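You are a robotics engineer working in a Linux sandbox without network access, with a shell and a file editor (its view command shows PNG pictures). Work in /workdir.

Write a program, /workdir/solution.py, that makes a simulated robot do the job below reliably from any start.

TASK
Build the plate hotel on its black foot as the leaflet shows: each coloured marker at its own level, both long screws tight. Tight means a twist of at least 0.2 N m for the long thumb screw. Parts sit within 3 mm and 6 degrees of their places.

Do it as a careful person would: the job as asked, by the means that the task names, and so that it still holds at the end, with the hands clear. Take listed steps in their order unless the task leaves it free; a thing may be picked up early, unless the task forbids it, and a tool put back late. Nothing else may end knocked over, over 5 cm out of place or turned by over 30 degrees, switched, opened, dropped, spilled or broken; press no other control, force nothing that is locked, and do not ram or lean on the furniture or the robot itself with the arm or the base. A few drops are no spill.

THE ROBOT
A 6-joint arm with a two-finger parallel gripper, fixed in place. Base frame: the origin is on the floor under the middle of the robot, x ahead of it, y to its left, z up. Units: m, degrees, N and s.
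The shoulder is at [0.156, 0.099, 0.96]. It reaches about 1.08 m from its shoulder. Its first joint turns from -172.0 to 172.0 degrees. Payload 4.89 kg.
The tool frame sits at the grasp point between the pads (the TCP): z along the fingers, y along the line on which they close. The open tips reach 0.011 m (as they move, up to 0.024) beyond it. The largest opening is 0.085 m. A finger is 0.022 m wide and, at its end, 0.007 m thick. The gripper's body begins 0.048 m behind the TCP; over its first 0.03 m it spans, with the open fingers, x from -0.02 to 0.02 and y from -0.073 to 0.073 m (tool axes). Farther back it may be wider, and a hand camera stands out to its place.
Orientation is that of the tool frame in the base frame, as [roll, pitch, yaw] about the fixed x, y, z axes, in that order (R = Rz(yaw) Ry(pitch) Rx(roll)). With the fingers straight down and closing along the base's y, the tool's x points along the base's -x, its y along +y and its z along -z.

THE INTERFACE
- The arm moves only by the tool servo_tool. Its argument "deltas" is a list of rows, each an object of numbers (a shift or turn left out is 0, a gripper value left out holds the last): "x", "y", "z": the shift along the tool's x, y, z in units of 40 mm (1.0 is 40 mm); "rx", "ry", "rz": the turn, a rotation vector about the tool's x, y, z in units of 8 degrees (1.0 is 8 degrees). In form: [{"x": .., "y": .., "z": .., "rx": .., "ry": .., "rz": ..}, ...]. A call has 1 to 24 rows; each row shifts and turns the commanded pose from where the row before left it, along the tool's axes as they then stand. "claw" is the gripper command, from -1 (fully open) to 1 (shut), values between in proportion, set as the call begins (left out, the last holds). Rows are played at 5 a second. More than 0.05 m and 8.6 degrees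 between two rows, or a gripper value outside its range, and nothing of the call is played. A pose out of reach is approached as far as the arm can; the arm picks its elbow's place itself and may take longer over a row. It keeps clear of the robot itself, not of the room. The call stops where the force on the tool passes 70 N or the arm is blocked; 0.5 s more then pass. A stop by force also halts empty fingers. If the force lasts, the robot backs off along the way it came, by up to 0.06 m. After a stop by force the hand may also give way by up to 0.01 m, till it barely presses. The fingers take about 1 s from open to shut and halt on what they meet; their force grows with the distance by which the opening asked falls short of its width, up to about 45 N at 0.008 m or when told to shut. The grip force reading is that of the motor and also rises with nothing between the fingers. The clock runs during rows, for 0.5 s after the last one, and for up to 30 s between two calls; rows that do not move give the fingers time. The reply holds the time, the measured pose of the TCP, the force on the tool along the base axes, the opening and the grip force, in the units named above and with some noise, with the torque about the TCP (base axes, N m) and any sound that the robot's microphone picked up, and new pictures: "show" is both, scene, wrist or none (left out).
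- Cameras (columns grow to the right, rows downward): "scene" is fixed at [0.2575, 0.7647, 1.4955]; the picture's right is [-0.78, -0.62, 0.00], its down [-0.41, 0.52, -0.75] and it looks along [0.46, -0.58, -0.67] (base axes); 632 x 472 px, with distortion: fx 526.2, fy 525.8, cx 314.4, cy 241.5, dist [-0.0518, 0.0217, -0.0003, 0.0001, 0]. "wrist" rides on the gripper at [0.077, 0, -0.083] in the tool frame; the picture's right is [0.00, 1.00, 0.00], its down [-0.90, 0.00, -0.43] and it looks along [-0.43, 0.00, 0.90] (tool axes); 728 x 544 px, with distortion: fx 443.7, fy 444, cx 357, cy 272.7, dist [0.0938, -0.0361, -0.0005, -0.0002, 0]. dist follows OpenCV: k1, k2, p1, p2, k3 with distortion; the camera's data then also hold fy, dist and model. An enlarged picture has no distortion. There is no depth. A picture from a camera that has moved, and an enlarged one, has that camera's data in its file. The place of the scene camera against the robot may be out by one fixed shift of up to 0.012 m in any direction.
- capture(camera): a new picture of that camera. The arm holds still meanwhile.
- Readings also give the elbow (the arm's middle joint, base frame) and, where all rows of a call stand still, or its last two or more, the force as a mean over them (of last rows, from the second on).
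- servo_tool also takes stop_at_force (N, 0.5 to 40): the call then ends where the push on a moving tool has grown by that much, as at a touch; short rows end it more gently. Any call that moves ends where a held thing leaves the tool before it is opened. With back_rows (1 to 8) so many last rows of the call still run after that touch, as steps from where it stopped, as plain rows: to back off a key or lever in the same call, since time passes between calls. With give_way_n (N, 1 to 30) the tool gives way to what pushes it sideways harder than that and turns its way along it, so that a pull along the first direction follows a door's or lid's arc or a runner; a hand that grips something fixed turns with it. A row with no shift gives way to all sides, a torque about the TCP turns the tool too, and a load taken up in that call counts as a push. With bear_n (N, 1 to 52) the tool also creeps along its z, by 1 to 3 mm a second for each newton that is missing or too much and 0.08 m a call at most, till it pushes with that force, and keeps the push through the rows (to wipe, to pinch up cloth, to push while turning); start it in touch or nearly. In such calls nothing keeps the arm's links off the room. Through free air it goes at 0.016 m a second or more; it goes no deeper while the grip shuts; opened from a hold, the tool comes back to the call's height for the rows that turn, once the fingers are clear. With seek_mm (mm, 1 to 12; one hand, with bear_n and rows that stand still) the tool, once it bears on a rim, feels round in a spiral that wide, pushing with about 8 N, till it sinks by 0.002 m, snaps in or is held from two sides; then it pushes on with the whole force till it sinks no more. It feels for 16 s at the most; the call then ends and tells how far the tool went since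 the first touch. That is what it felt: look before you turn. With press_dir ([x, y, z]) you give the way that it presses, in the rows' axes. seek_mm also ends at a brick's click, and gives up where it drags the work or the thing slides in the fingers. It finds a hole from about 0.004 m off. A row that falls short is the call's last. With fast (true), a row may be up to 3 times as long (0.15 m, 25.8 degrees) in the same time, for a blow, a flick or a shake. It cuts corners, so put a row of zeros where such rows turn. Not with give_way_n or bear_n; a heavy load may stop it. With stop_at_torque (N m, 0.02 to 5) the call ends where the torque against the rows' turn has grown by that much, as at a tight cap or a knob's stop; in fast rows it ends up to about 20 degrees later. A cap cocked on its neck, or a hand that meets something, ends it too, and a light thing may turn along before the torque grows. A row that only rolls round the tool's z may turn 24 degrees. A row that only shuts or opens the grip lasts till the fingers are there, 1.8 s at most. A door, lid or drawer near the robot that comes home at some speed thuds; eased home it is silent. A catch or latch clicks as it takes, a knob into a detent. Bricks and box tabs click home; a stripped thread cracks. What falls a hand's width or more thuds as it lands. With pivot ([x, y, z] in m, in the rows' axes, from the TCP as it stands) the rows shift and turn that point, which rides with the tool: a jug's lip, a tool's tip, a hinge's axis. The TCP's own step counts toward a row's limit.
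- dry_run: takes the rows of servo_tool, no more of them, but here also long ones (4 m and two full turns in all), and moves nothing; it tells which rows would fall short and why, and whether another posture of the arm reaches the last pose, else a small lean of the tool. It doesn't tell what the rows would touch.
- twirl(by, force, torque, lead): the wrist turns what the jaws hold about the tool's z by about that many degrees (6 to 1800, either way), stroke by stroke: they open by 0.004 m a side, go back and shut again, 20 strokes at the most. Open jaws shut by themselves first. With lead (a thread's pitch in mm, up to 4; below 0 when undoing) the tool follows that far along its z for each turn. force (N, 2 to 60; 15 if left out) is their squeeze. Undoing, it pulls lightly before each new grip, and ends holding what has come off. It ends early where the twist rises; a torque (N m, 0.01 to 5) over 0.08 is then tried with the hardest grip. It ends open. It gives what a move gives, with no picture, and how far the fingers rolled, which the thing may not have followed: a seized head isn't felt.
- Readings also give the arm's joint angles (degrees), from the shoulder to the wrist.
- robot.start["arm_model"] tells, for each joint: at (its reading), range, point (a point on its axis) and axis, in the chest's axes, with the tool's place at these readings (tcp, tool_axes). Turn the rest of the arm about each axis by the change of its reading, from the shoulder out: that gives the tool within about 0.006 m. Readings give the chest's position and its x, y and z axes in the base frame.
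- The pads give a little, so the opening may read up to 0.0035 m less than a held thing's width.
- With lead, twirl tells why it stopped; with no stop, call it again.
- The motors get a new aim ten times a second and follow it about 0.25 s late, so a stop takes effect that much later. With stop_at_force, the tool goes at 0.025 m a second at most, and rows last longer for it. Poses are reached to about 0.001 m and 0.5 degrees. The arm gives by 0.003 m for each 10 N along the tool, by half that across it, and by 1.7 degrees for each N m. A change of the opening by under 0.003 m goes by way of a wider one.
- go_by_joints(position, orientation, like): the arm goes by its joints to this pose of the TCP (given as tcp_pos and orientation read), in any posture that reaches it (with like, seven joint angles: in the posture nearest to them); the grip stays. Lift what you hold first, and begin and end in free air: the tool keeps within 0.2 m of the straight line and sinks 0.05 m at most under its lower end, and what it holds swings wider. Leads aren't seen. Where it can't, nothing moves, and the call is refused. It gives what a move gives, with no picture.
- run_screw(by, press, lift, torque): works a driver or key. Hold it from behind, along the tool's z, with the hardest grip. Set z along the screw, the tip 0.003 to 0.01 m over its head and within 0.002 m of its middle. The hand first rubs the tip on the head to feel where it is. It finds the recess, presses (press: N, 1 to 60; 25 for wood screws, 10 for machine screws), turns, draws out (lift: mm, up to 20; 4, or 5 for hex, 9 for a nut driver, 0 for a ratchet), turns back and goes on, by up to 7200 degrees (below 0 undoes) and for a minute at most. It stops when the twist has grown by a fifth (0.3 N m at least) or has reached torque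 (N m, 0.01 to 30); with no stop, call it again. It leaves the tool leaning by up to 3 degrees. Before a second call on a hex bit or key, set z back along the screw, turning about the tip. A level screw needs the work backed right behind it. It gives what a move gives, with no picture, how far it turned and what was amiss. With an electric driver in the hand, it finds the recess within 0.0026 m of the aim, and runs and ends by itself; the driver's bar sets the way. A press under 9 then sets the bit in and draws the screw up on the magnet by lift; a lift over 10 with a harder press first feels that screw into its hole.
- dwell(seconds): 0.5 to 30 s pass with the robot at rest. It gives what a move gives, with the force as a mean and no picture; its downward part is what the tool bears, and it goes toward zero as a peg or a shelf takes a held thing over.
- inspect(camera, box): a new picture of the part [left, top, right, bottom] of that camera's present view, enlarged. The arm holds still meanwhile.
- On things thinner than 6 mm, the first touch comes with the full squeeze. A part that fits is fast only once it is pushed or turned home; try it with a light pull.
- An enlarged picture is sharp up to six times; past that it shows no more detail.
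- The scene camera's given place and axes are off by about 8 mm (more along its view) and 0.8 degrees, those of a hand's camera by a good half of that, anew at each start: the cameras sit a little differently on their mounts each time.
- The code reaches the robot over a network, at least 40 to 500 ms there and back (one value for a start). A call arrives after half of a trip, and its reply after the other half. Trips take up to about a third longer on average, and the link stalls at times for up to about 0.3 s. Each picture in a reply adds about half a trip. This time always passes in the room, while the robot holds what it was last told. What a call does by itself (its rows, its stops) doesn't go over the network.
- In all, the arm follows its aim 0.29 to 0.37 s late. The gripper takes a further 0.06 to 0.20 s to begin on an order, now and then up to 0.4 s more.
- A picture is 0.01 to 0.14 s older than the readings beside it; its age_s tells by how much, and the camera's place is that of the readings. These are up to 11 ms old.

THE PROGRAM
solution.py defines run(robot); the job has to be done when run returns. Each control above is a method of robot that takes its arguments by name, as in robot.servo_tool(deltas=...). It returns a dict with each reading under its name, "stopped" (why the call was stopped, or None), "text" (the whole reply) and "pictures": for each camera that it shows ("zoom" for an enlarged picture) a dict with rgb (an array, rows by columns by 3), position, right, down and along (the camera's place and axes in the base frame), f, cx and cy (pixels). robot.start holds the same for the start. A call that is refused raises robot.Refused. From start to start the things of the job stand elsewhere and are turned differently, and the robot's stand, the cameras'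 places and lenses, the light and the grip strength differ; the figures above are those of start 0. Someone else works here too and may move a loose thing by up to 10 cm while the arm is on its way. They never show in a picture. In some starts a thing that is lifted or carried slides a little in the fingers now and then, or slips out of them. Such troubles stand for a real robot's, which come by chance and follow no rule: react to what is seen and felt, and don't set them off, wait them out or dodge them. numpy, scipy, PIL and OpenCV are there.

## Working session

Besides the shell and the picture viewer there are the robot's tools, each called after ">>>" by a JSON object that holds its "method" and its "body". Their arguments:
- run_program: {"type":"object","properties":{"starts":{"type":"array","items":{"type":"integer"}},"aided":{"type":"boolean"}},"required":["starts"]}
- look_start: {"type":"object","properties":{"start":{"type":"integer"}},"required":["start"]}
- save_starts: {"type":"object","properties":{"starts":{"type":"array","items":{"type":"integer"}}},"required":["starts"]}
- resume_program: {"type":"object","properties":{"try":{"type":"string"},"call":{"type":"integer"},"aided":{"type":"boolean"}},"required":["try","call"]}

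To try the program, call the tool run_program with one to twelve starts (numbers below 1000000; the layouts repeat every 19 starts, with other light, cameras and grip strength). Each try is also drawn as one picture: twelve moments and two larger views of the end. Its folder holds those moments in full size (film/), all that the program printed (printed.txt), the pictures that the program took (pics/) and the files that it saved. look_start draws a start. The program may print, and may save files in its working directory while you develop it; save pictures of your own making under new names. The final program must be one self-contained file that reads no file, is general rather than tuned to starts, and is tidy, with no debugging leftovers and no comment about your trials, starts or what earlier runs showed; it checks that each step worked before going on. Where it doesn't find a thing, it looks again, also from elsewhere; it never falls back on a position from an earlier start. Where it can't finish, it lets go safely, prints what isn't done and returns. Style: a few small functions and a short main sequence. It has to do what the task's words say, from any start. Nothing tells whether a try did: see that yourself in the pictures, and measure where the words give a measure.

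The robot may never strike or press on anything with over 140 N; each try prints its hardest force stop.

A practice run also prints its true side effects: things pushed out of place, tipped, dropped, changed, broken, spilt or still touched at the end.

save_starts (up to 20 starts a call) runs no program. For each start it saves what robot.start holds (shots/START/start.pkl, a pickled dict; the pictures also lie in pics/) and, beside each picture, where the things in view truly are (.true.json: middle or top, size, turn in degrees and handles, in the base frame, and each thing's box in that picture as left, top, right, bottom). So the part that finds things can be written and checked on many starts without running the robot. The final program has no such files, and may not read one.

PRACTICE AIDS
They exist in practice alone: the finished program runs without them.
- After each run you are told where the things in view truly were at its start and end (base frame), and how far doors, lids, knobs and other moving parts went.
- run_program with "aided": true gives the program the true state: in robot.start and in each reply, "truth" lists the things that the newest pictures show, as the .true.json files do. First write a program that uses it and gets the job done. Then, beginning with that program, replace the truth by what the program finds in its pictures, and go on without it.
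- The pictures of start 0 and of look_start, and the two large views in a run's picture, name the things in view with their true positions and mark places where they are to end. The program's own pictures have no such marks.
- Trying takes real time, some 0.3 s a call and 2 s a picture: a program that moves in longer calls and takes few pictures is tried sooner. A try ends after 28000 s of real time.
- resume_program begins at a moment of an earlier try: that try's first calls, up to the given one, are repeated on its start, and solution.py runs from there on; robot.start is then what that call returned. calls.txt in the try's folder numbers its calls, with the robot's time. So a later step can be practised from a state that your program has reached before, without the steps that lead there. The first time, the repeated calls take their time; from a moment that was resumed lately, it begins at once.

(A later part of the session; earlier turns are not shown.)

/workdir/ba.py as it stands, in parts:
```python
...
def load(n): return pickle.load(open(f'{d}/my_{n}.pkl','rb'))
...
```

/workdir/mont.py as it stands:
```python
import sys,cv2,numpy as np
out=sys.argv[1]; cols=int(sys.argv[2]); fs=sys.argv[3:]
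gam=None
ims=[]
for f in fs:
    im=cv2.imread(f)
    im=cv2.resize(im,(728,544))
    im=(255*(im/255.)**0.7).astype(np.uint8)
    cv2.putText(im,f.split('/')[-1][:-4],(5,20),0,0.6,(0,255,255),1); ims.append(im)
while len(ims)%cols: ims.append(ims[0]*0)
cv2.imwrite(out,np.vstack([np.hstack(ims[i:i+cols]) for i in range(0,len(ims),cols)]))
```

View /workdir/v/m.png

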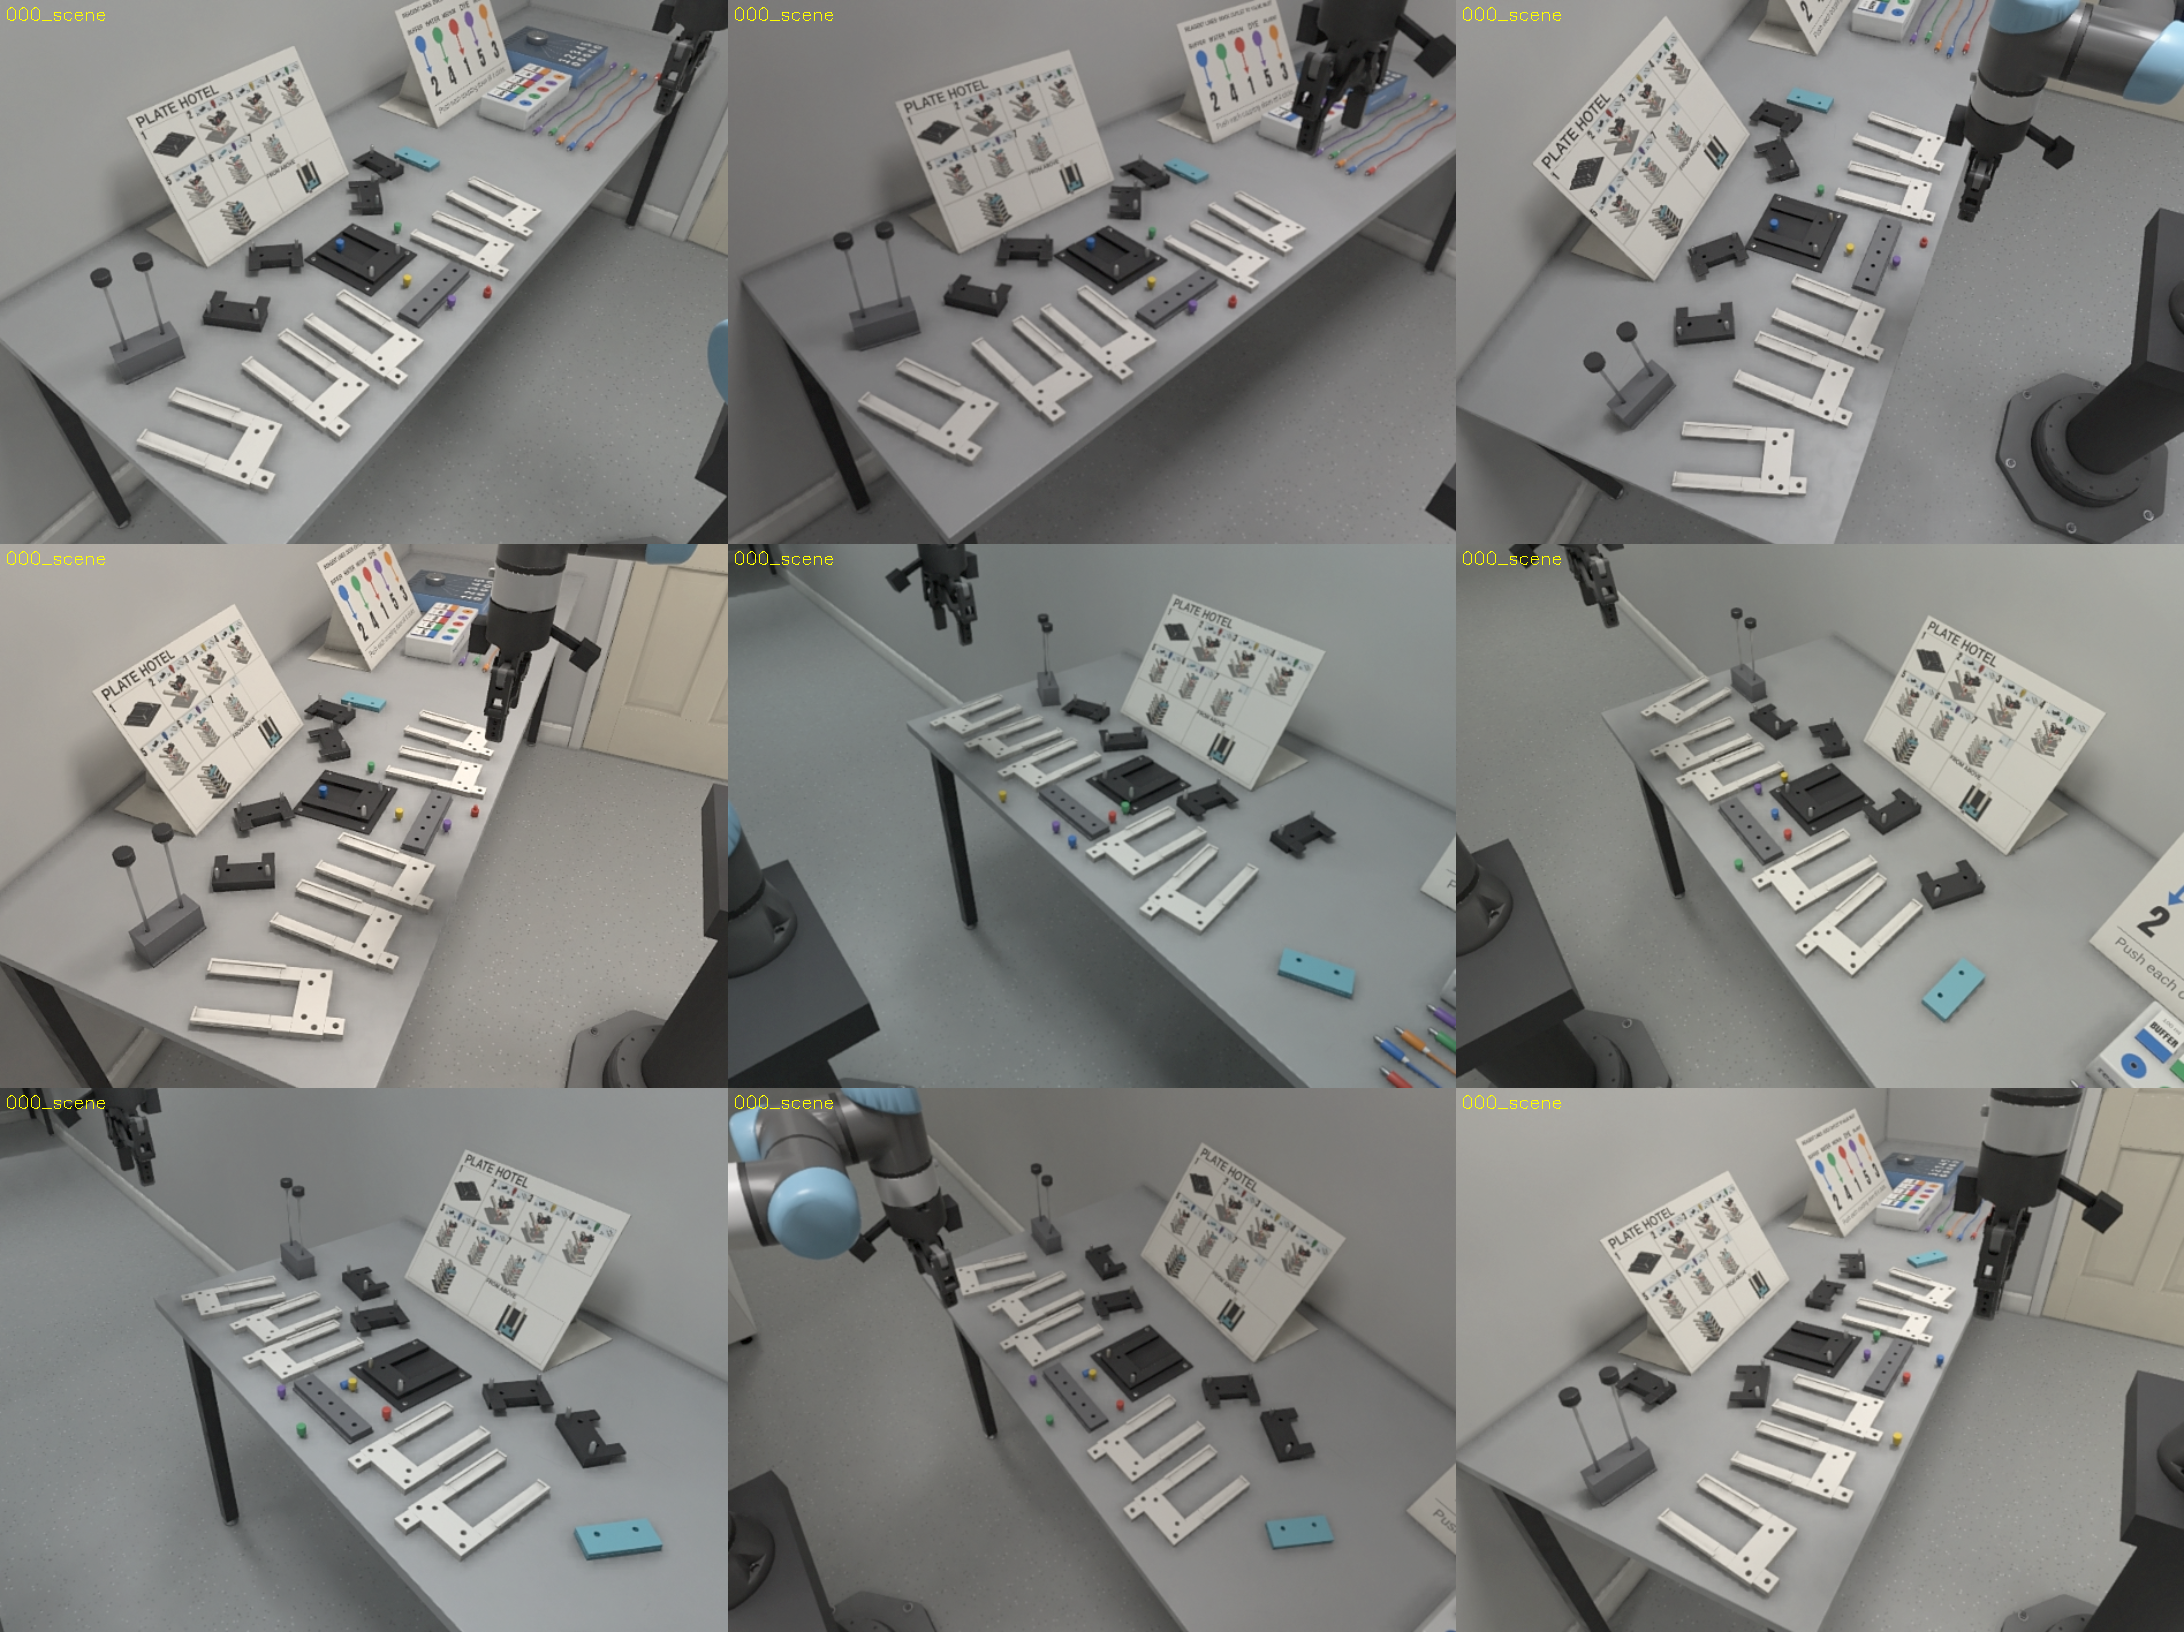

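```bash
cd /workdir; python3 - <<'E'
import pickle,numpy as np
np.set_printoptions(precision=4,suppress=True,linewidth=150)
d=pickle.load(open('shots/0/start.pkl','rb'))
print({k:(v if k not in('pictures','text','arm_model') else '...') for k,v in d.items()})
print(d['arm_model'])
print({k:v for k,v in d['pictures']['wrist'].items() if k!='rgb'})
for s in list(range(19))+[19,38,100,1000]:
    d=pickle.load(open(f'shots/{s}/start.pkl','rb')); j=d['arm_model']['joints']; w=d['pictures']['wrist']
    print(s,d['tcp_pos'],d['orientation'],j[0]['point'],[q['at'] for q in j],w['rgb'].shape,w['f'],w['cx'],w['cy'],w['dist'][:2])
E
cat runs/010_start0/calls.txt | head -8; ls runs/010_start0
```

```text
{'stopped': None, 'text': '...', 't': 0.0, 'tcp_pos': [0.4143, -0.1565, 1.1236], 'orientation': [-180.0, 0.0, -180.0], 'ft_force': [-0.2, 0.8, 0.6], 'wrist_torque': [0.01, 0.02, 0.02], 'opening': 0.0853, 'finger_force': 0.1, 'joint angles': [-44.1, -17.6, 0.0, 107.6, 90.0, 90.0, -44.1], 'elbow': [-0.0257, 0.0972, 1.3653], 'chest position': [-0.0001, -0.0, 0.96], 'chest axes': [[1.0, 0.0, 0.0], [0.0, 1.0, 0.0], [0.0, 0.0, 1.0]], 'pictures': '...', 'arm_model': '...'}
{'at': [-44.06, -17.63, 0.0, 107.56, 89.95, 90.03, -44.07], 'range': [[-170.0, 170.0], [-95.0, 112.0], [0.0, 0.0], [2.0, 164.0], [-66.0, 273.0], [-170.0, 170.0], [-175.0, 175.0]], 'point': [[0.06, 0.0, 0.0], [0.156, 0.0992, 0.0], [0.156, 0.0992, 0.0], [-0.0276, 0.0945, 0.405], [0.2541, -0.178, 0.4055], [0.3424, -0.0868, 0.4055], [0.4142, -0.1564, 0.3056]], 'axis': [[0.0, 0.0, 1.0], [0.6954, 0.7186, 0.0], [0.0, 0.0, 0.0], [0.6954, 0.7186, 0.0], [-0.6954, -0.7186, 0.0], [-0.7186, 0.6954, -0.0004], [-0.0001, -0.0007, -1.0]], 'slides': [False, False, False, False, False, False, False], 'tcp': [0.4142, -0.1565, 0.1635], 'tool_axes':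 [[-1.0, -0.0002, 0.0001], [-0.0002, 1.0, -0.0007], [-0.0001, -0.0007, -1.0]]}
{'position': array([ 0.3381, -0.1565,  1.2072]), 'right': array([ 0.0007,  1.    , -0.0003]), 'down': array([ 0.9028, -0.0005,  0.4301]), 'along': array([ 0.4301, -0.0005, -0.9028]), 'f': 443.7, 'cx': 357.0, 'cy': 272.7, 'fy': 444.0, 'dist': array([ 0.0938, -0.0361, -0.0005, -0.0002,  0.    ]), 'model': 'radial', 'age_s': 0.028}
1 3.2 s servo_tool
2 3.4 s capture
3 6.5 s servo_tool
4 8.8 s servo_tool
5 9.1 s capture
6 11.1 s servo_tool
7 13.1 s servo_tool
8 15.1 s servo_tool
calls.txt
film
film.png
my_end.pkl
my_end.png
my_ends.pkl
my_ends.png
my_mk0.pkl
my_mk0.png
my_mk1.pkl
my_mk1.png
my_mk2.pkl
my_mk2.png
my_mk3.pkl
my_mk3.png
my_mk4.pkl
my_mk4.png
my_sh0.pkl
my_sh0.png
my_sh1.pkl
my_sh1.png
my_sh2.pkl
my_sh2.png
my_sh3.pkl
my_sh3.png
my_sh4.pkl
my_sh4.png
my_sp0.pkl
my_sp0.png
my_sp1.pkl
my_sp1.png
my_sp2.pkl
my_sp2.png
my_sp3.pkl
my_sp3.png
my_sp4.pkl
my_sp4.png
pics
printed.txt
solution.pyTraceback (most recent call last):
  File "<stdin>", line 8, in <module>
KeyError: 'joints'
```

```bash
cd /workdir; python3 - <<'E'
import pickle,numpy as np
np.set_printoptions(precision=4,suppress=True,linewidth=150)
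for s in list(range(19))+[19,38,100,1000]:
    d=pickle.load(open(f'shots/{s}/start.pkl','rb')); j=d['arm_model']; w=d['pictures']['wrist']
    print(s,d['tcp_pos'],d['orientation'],j['point'][0],j['at'][0],j['at'][-1],w['rgb'].shape,w['f'],w['cx'],w['cy'],w['dist'][:2])
E
```

```text
0 [0.4143, -0.1565, 1.1236] [-180.0, 0.0, -180.0] [0.06, 0.0, 0.0] -44.06 -44.07 (544, 728, 3) 443.7 357.0 272.7 [ 0.0938 -0.0361]
1 [0.6022, -0.1879, 1.0708] [-180.0, 0.0, 180.0] [0.06, 0.0, 0.0] -32.61 -32.62 (544, 728, 3) 443.7 357.0 272.7 [ 0.0938 -0.0361]
2 [0.3423, -0.2773, 1.104] [-180.0, 0.0, -180.0] [0.06, 0.0, 0.0] -64.24 -64.28 (544, 728, 3) 443.7 357.0 272.7 [ 0.0938 -0.0361]
3 [0.5276, -0.2084, 1.1622] [-180.0, 0.0, -180.0] [0.06, 0.0, 0.0] -39.17 -39.19 (544, 728, 3) 443.7 357.0 272.7 [ 0.0938 -0.0361]
4 [0.5511, 0.1021, 1.0675] [180.0, 0.0, -180.0] [0.06, 0.0, 0.0] -3.73 -3.74 (544, 728, 3) 443.7 357.0 272.7 [ 0.0938 -0.0361]
5 [0.4299, -0.2527, 1.1076] [-180.0, 0.0, -180.0] [0.06, 0.0, 0.0] -51.74 -51.74 (544, 728, 3) 443.7 357.0 272.7 [ 0.0938 -0.0361]
6 [0.4416, 0.3181, 1.1702] [180.0, 0.0, -180.0] [0.06, 0.0, 0.0] 24.17 24.17 (544, 728, 3) 443.7 357.0 272.7 [ 0.0938 -0.0361]
7 [0.5983, -0.1459, 1.0948] [-180.0, 0.0, 180.0] [0.06, 0.0, 0.0] -29.06 -29.07 (544, 728, 3) 443.7 357.0 272.7 [ 0.0938 -0.0361]
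8 [0.4981, 0.2604, 1.0899] [180.0, 0.1, 180.0] [0.06, 0.0, 0.0] 15.49 15.45 (544, 728, 3) 443.7 357.0 272.7 [ 0.0938 -0.0361]
9 [0.4208, 0.3704, 1.1461] [180.0, 0.0, -180.0] [0.06, 0.0, 0.0] 30.72 30.73 (544, 728, 3) 443.7 357.0 272.7 [ 0.0938 -0.0361]
10 [0.5657, -0.0273, 1.1239] [180.0, 0.0, 180.0] [0.06, 0.0, 0.0] -18.43 -18.43 (544, 728, 3) 443.7 357.0 272.7 [ 0.0938 -0.0361]
11 [0.635, 0.0459, 1.1375] [-180.0, 0.0, 180.0] [0.06, 0.0, 0.0] -8.87 -8.87 (544, 728, 3) 443.7 357.0 272.7 [ 0.0938 -0.0361]
12 [0.4269, 0.452, 1.1373] [180.0, 0.0, 180.0] [0.06, 0.0, 0.0] 37.61 37.61 (544, 728, 3) 443.7 357.0 272.7 [ 0.0938 -0.0361]
13 [0.5605, 0.0069, 1.116] [180.0, 0.0, -180.0] [0.06, 0.0, 0.0] -14.73 -14.73 (544, 728, 3) 443.7 357.0 272.7 [ 0.0938 -0.0361]
14 [0.5565, -0.0684, 1.1051] [180.0, 0.0, 180.0] [0.06, 0.0, 0.0] -23.35 -23.35 (544, 728, 3) 443.7 357.0 272.7 [ 0.0938 -0.0361]
15 [0.499, -0.2548, 1.1528] [-180.0, 0.0, 180.0] [0.06, 0.0, 0.0] -45.45 -45.45 (544, 728, 3) 443.7 357.0 272.7 [ 0.0938 -0.0361]
16 [0.3719, -0.263, 1.0767] [-180.0, 0.0, -180.0] [0.06, 0.0, 0.0] -59.31 -59.33 (544, 728, 3) 443.7 357.0 272.7 [ 0.0938 -0.0361]
17 [0.4466, 0.2479, 1.1366] [-180.0, 0.1, -180.0] [0.06, 0.0, 0.0] 15.74 15.69 (544, 728, 3) 443.7 357.0 272.7 [ 0.0938 -0.0361]
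18 [0.3606, 0.3329, 1.0922] [-180.0, 0.0, 180.0] [0.06, 0.0, 0.0] 30.52 30.52 (544, 728, 3) 443.7 357.0 272.7 [ 0.0938 -0.0361]
19 [0.4152, 0.1333, 1.1746] [-180.0, 0.0, -180.0] [0.06, 0.0, 0.0] -0.06 -0.06 (544, 728, 3) 443.7 357.0 272.7 [ 0.0938 -0.0361]
38 [0.5122, 0.1206, 1.0669] [-180.0, 0.0, 180.0] [0.06, 0.0, 0.0] -1.72 -1.72 (544, 728, 3) 443.7 357.0 272.7 [ 0.0938 -0.0361]
100 [0.5415, 0.1964, 1.071] [180.0, 0.0, -180.0] [0.06, 0.0, 0.0] 7.25 7.26 (544, 728, 3) 443.7 357.0 272.7 [ 0.0938 -0.0361]
1000 [0.4314, 0.1553, 1.1381] [180.0, 0.0, 180.0] [0.06, 0.0, 0.0] 3.27 3.26 (544, 728, 3) 443.7 357.0 272.7 [ 0.0938 -0.0361]
```

```bash
cd /workdir; python3 - <<'E'
import pickle,numpy as np,json,cv2,collections
np.set_printoptions(precision=2,suppress=True,linewidth=150)
S=collections.defaultdict(list)
for s in list(range(19))+[19,38,57,20,39,100,1000,4321]:
    d=pickle.load(open(f'shots/{s}/start.pkl','rb')); w=d['pictures']['wrist']; im=w['rgb'].astype(np.float32)
    T=json.load(open(f'shots/{s}/pics/000_wrist.true.json'))['things']
    L=np.log(im+12); C=L-L.mean(2,keepdims=True); wb=np.median(C.reshape(-1,3),0); C-=wb
    a=(C[...,0]-C[...,1])/2**.5; b=(C[...,0]+C[...,1]-2*C[...,2])/6**.5
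    sat=np.hypot(a,b)
    S['bg'].append([np.median(im),np.percentile(sat,50),np.percentile(sat,95),*wb*100])
    for t in T:
        if 'marker' in t['name'] or 'head' in t['name']:
            x0,y0,x1,y1=t['box']; sl=np.s_[max(y0,0):y1,max(x0,0):x1]
            if sat[sl].size<20: continue
            m=sat[sl]>np.percentile(sat[sl],65)
            A,B=np.median(a[sl][m]),np.median(b[sl][m])
            S[t['name']].append([np.degrees(np.arctan2(B,A)),np.hypot(A,B)])
for k,v in S.items():
    v=np.array(v); print(k,len(v),np.percentile(v,[0,10,50,90,100],axis=0).T.round(2).tolist())
E
python3 mont.py v/m.png 2 runs/006_start0/my_sh1z0.png runs/006_start0/my_sh7.png runs/010_start0/my_sh0.png runs/010_start0/my_sp2.png
```

```text
Traceback (most recent call last):
  File "<stdin>", line 13, in <module>
KeyError: 'box'
```

View /workdir/v/m.png

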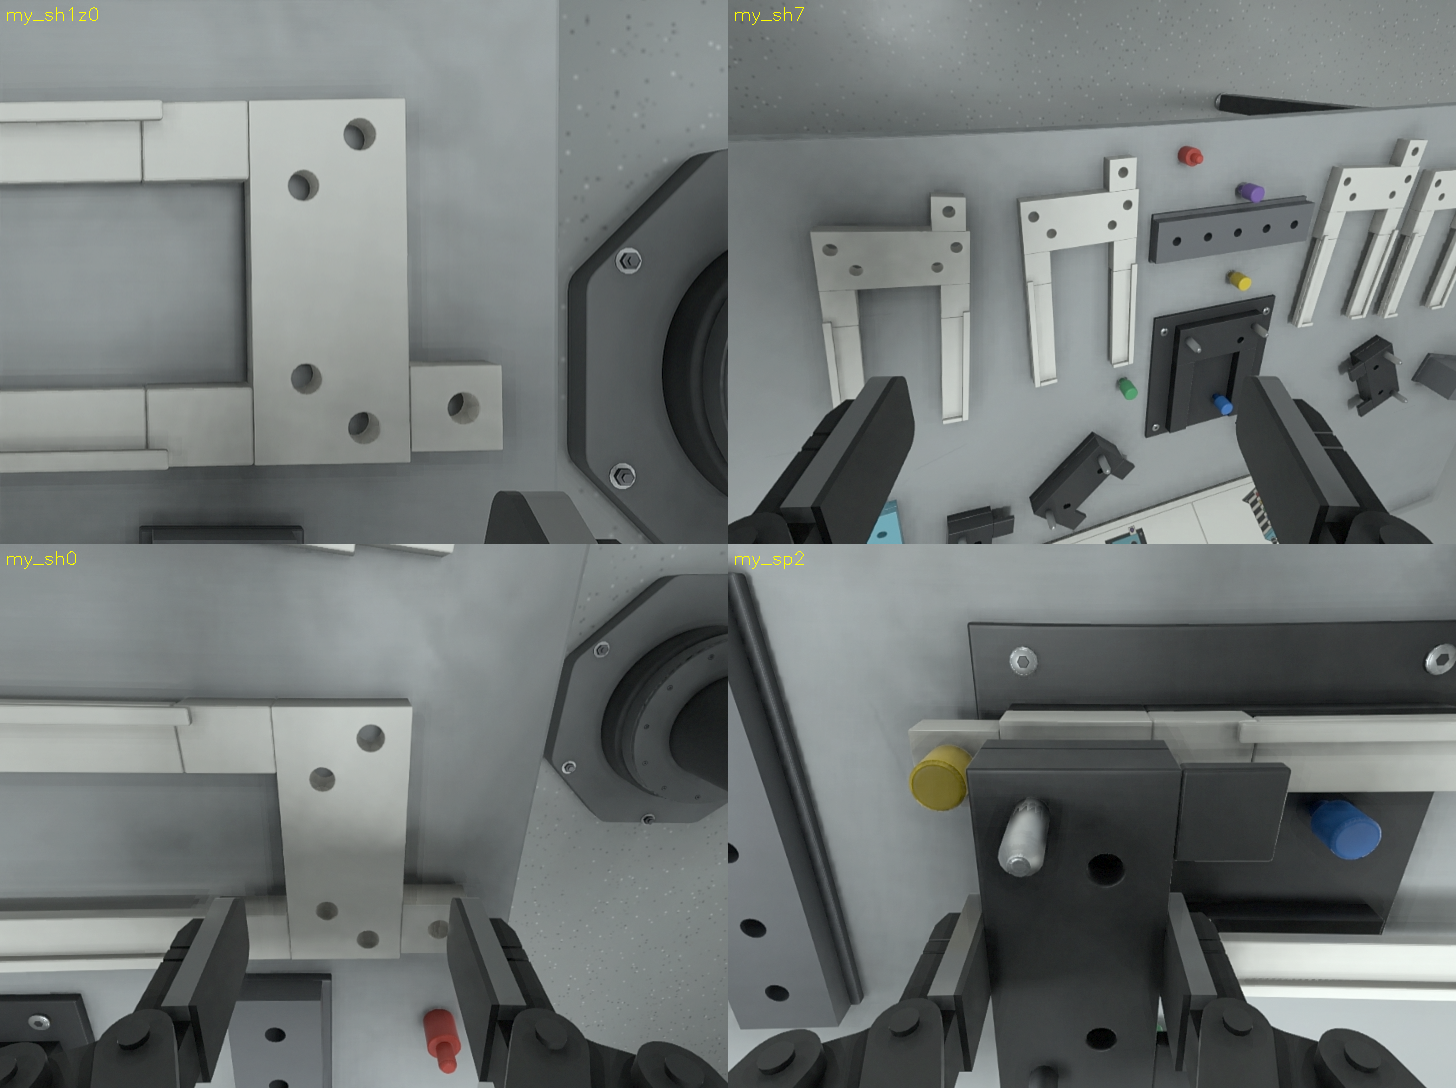

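```bash
cd /workdir; python3 - <<'E'
import pickle,numpy as np,json,cv2,collections
np.set_printoptions(precision=2,suppress=True,linewidth=150)
S=collections.defaultdict(list)
for s in list(range(19))+[19,38,57,20,39,100,1000,4321]:
    d=pickle.load(open(f'shots/{s}/start.pkl','rb')); w=d['pictures']['wrist']; im=w['rgb'].astype(np.float32)
    T=json.load(open(f'shots/{s}/pics/000_wrist.true.json'))['things']
    g=im.mean(2,keepdims=True); wb=np.median(((im+1)/(g+1)).reshape(-1,3),0); C=im/wb/np.median(g)
    a=(C[...,0]-C[...,1])/2**.5; b=(C[...,0]+C[...,1]-2*C[...,2])/6**.5
    sat=np.hypot(a,b)
    S['bg'].append([np.median(im),np.percentile(sat,50),np.percentile(sat,95),*wb*100])
    for t in T:
        if 'box' in t and('marker' in t['name'] or 'head' in t['name']):
            x0,y0,x1,y1=t['box']; sl=np.s_[max(y0,0):y1,max(x0,0):x1]
            if sat[sl].size<20: continue
            m=sat[sl]>np.percentile(sat[sl],65)
            A,B=np.median(a[sl][m]),np.median(b[sl][m])
            if np.hypot(A,B)>0.08: S[t['name']].append([np.degrees(np.arctan2(B,A))%360,np.hypot(A,B)])
for k,v in S.items():
    v=np.array(v); print(k,len(v),np.percentile(v,[0,10,50,90,100],axis=0).T.round(2).tolist())
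E
```

```text
bg 27 [[81.0, 86.6, 103.0, 115.0, 131.0], [0.01, 0.01, 0.01, 0.01, 0.01], [0.04, 0.06, 0.07, 0.09, 0.09], [94.83, 97.72, 100.0, 103.56, 107.2], [99.23, 99.55, 100.9, 102.11, 103.12], [91.67, 95.26, 99.38, 101.72, 103.85]]
red level marker 22 [[31.89, 32.26, 32.65, 33.08, 33.44], [0.35, 0.53, 0.75, 0.86, 0.88]]
green level marker 21 [[165.19, 165.86, 166.83, 167.66, 168.19], [0.25, 0.3, 0.41, 0.48, 0.48]]
blue level marker 22 [[248.45, 248.6, 249.18, 249.8, 250.88], [0.53, 0.56, 0.69, 0.78, 0.8]]
purple level marker 23 [[290.9, 291.21, 291.98, 292.48, 292.68], [0.14, 0.33, 0.45, 0.5, 0.53]]
head block 11 [[220.92, 221.17, 222.0, 223.09, 223.38], [0.12, 0.15, 0.46, 0.52, 0.54]]
yellow level marker 26 [[75.29, 77.45, 78.27, 78.64, 79.03], [0.43, 0.78, 1.02, 1.11, 1.15]]
```

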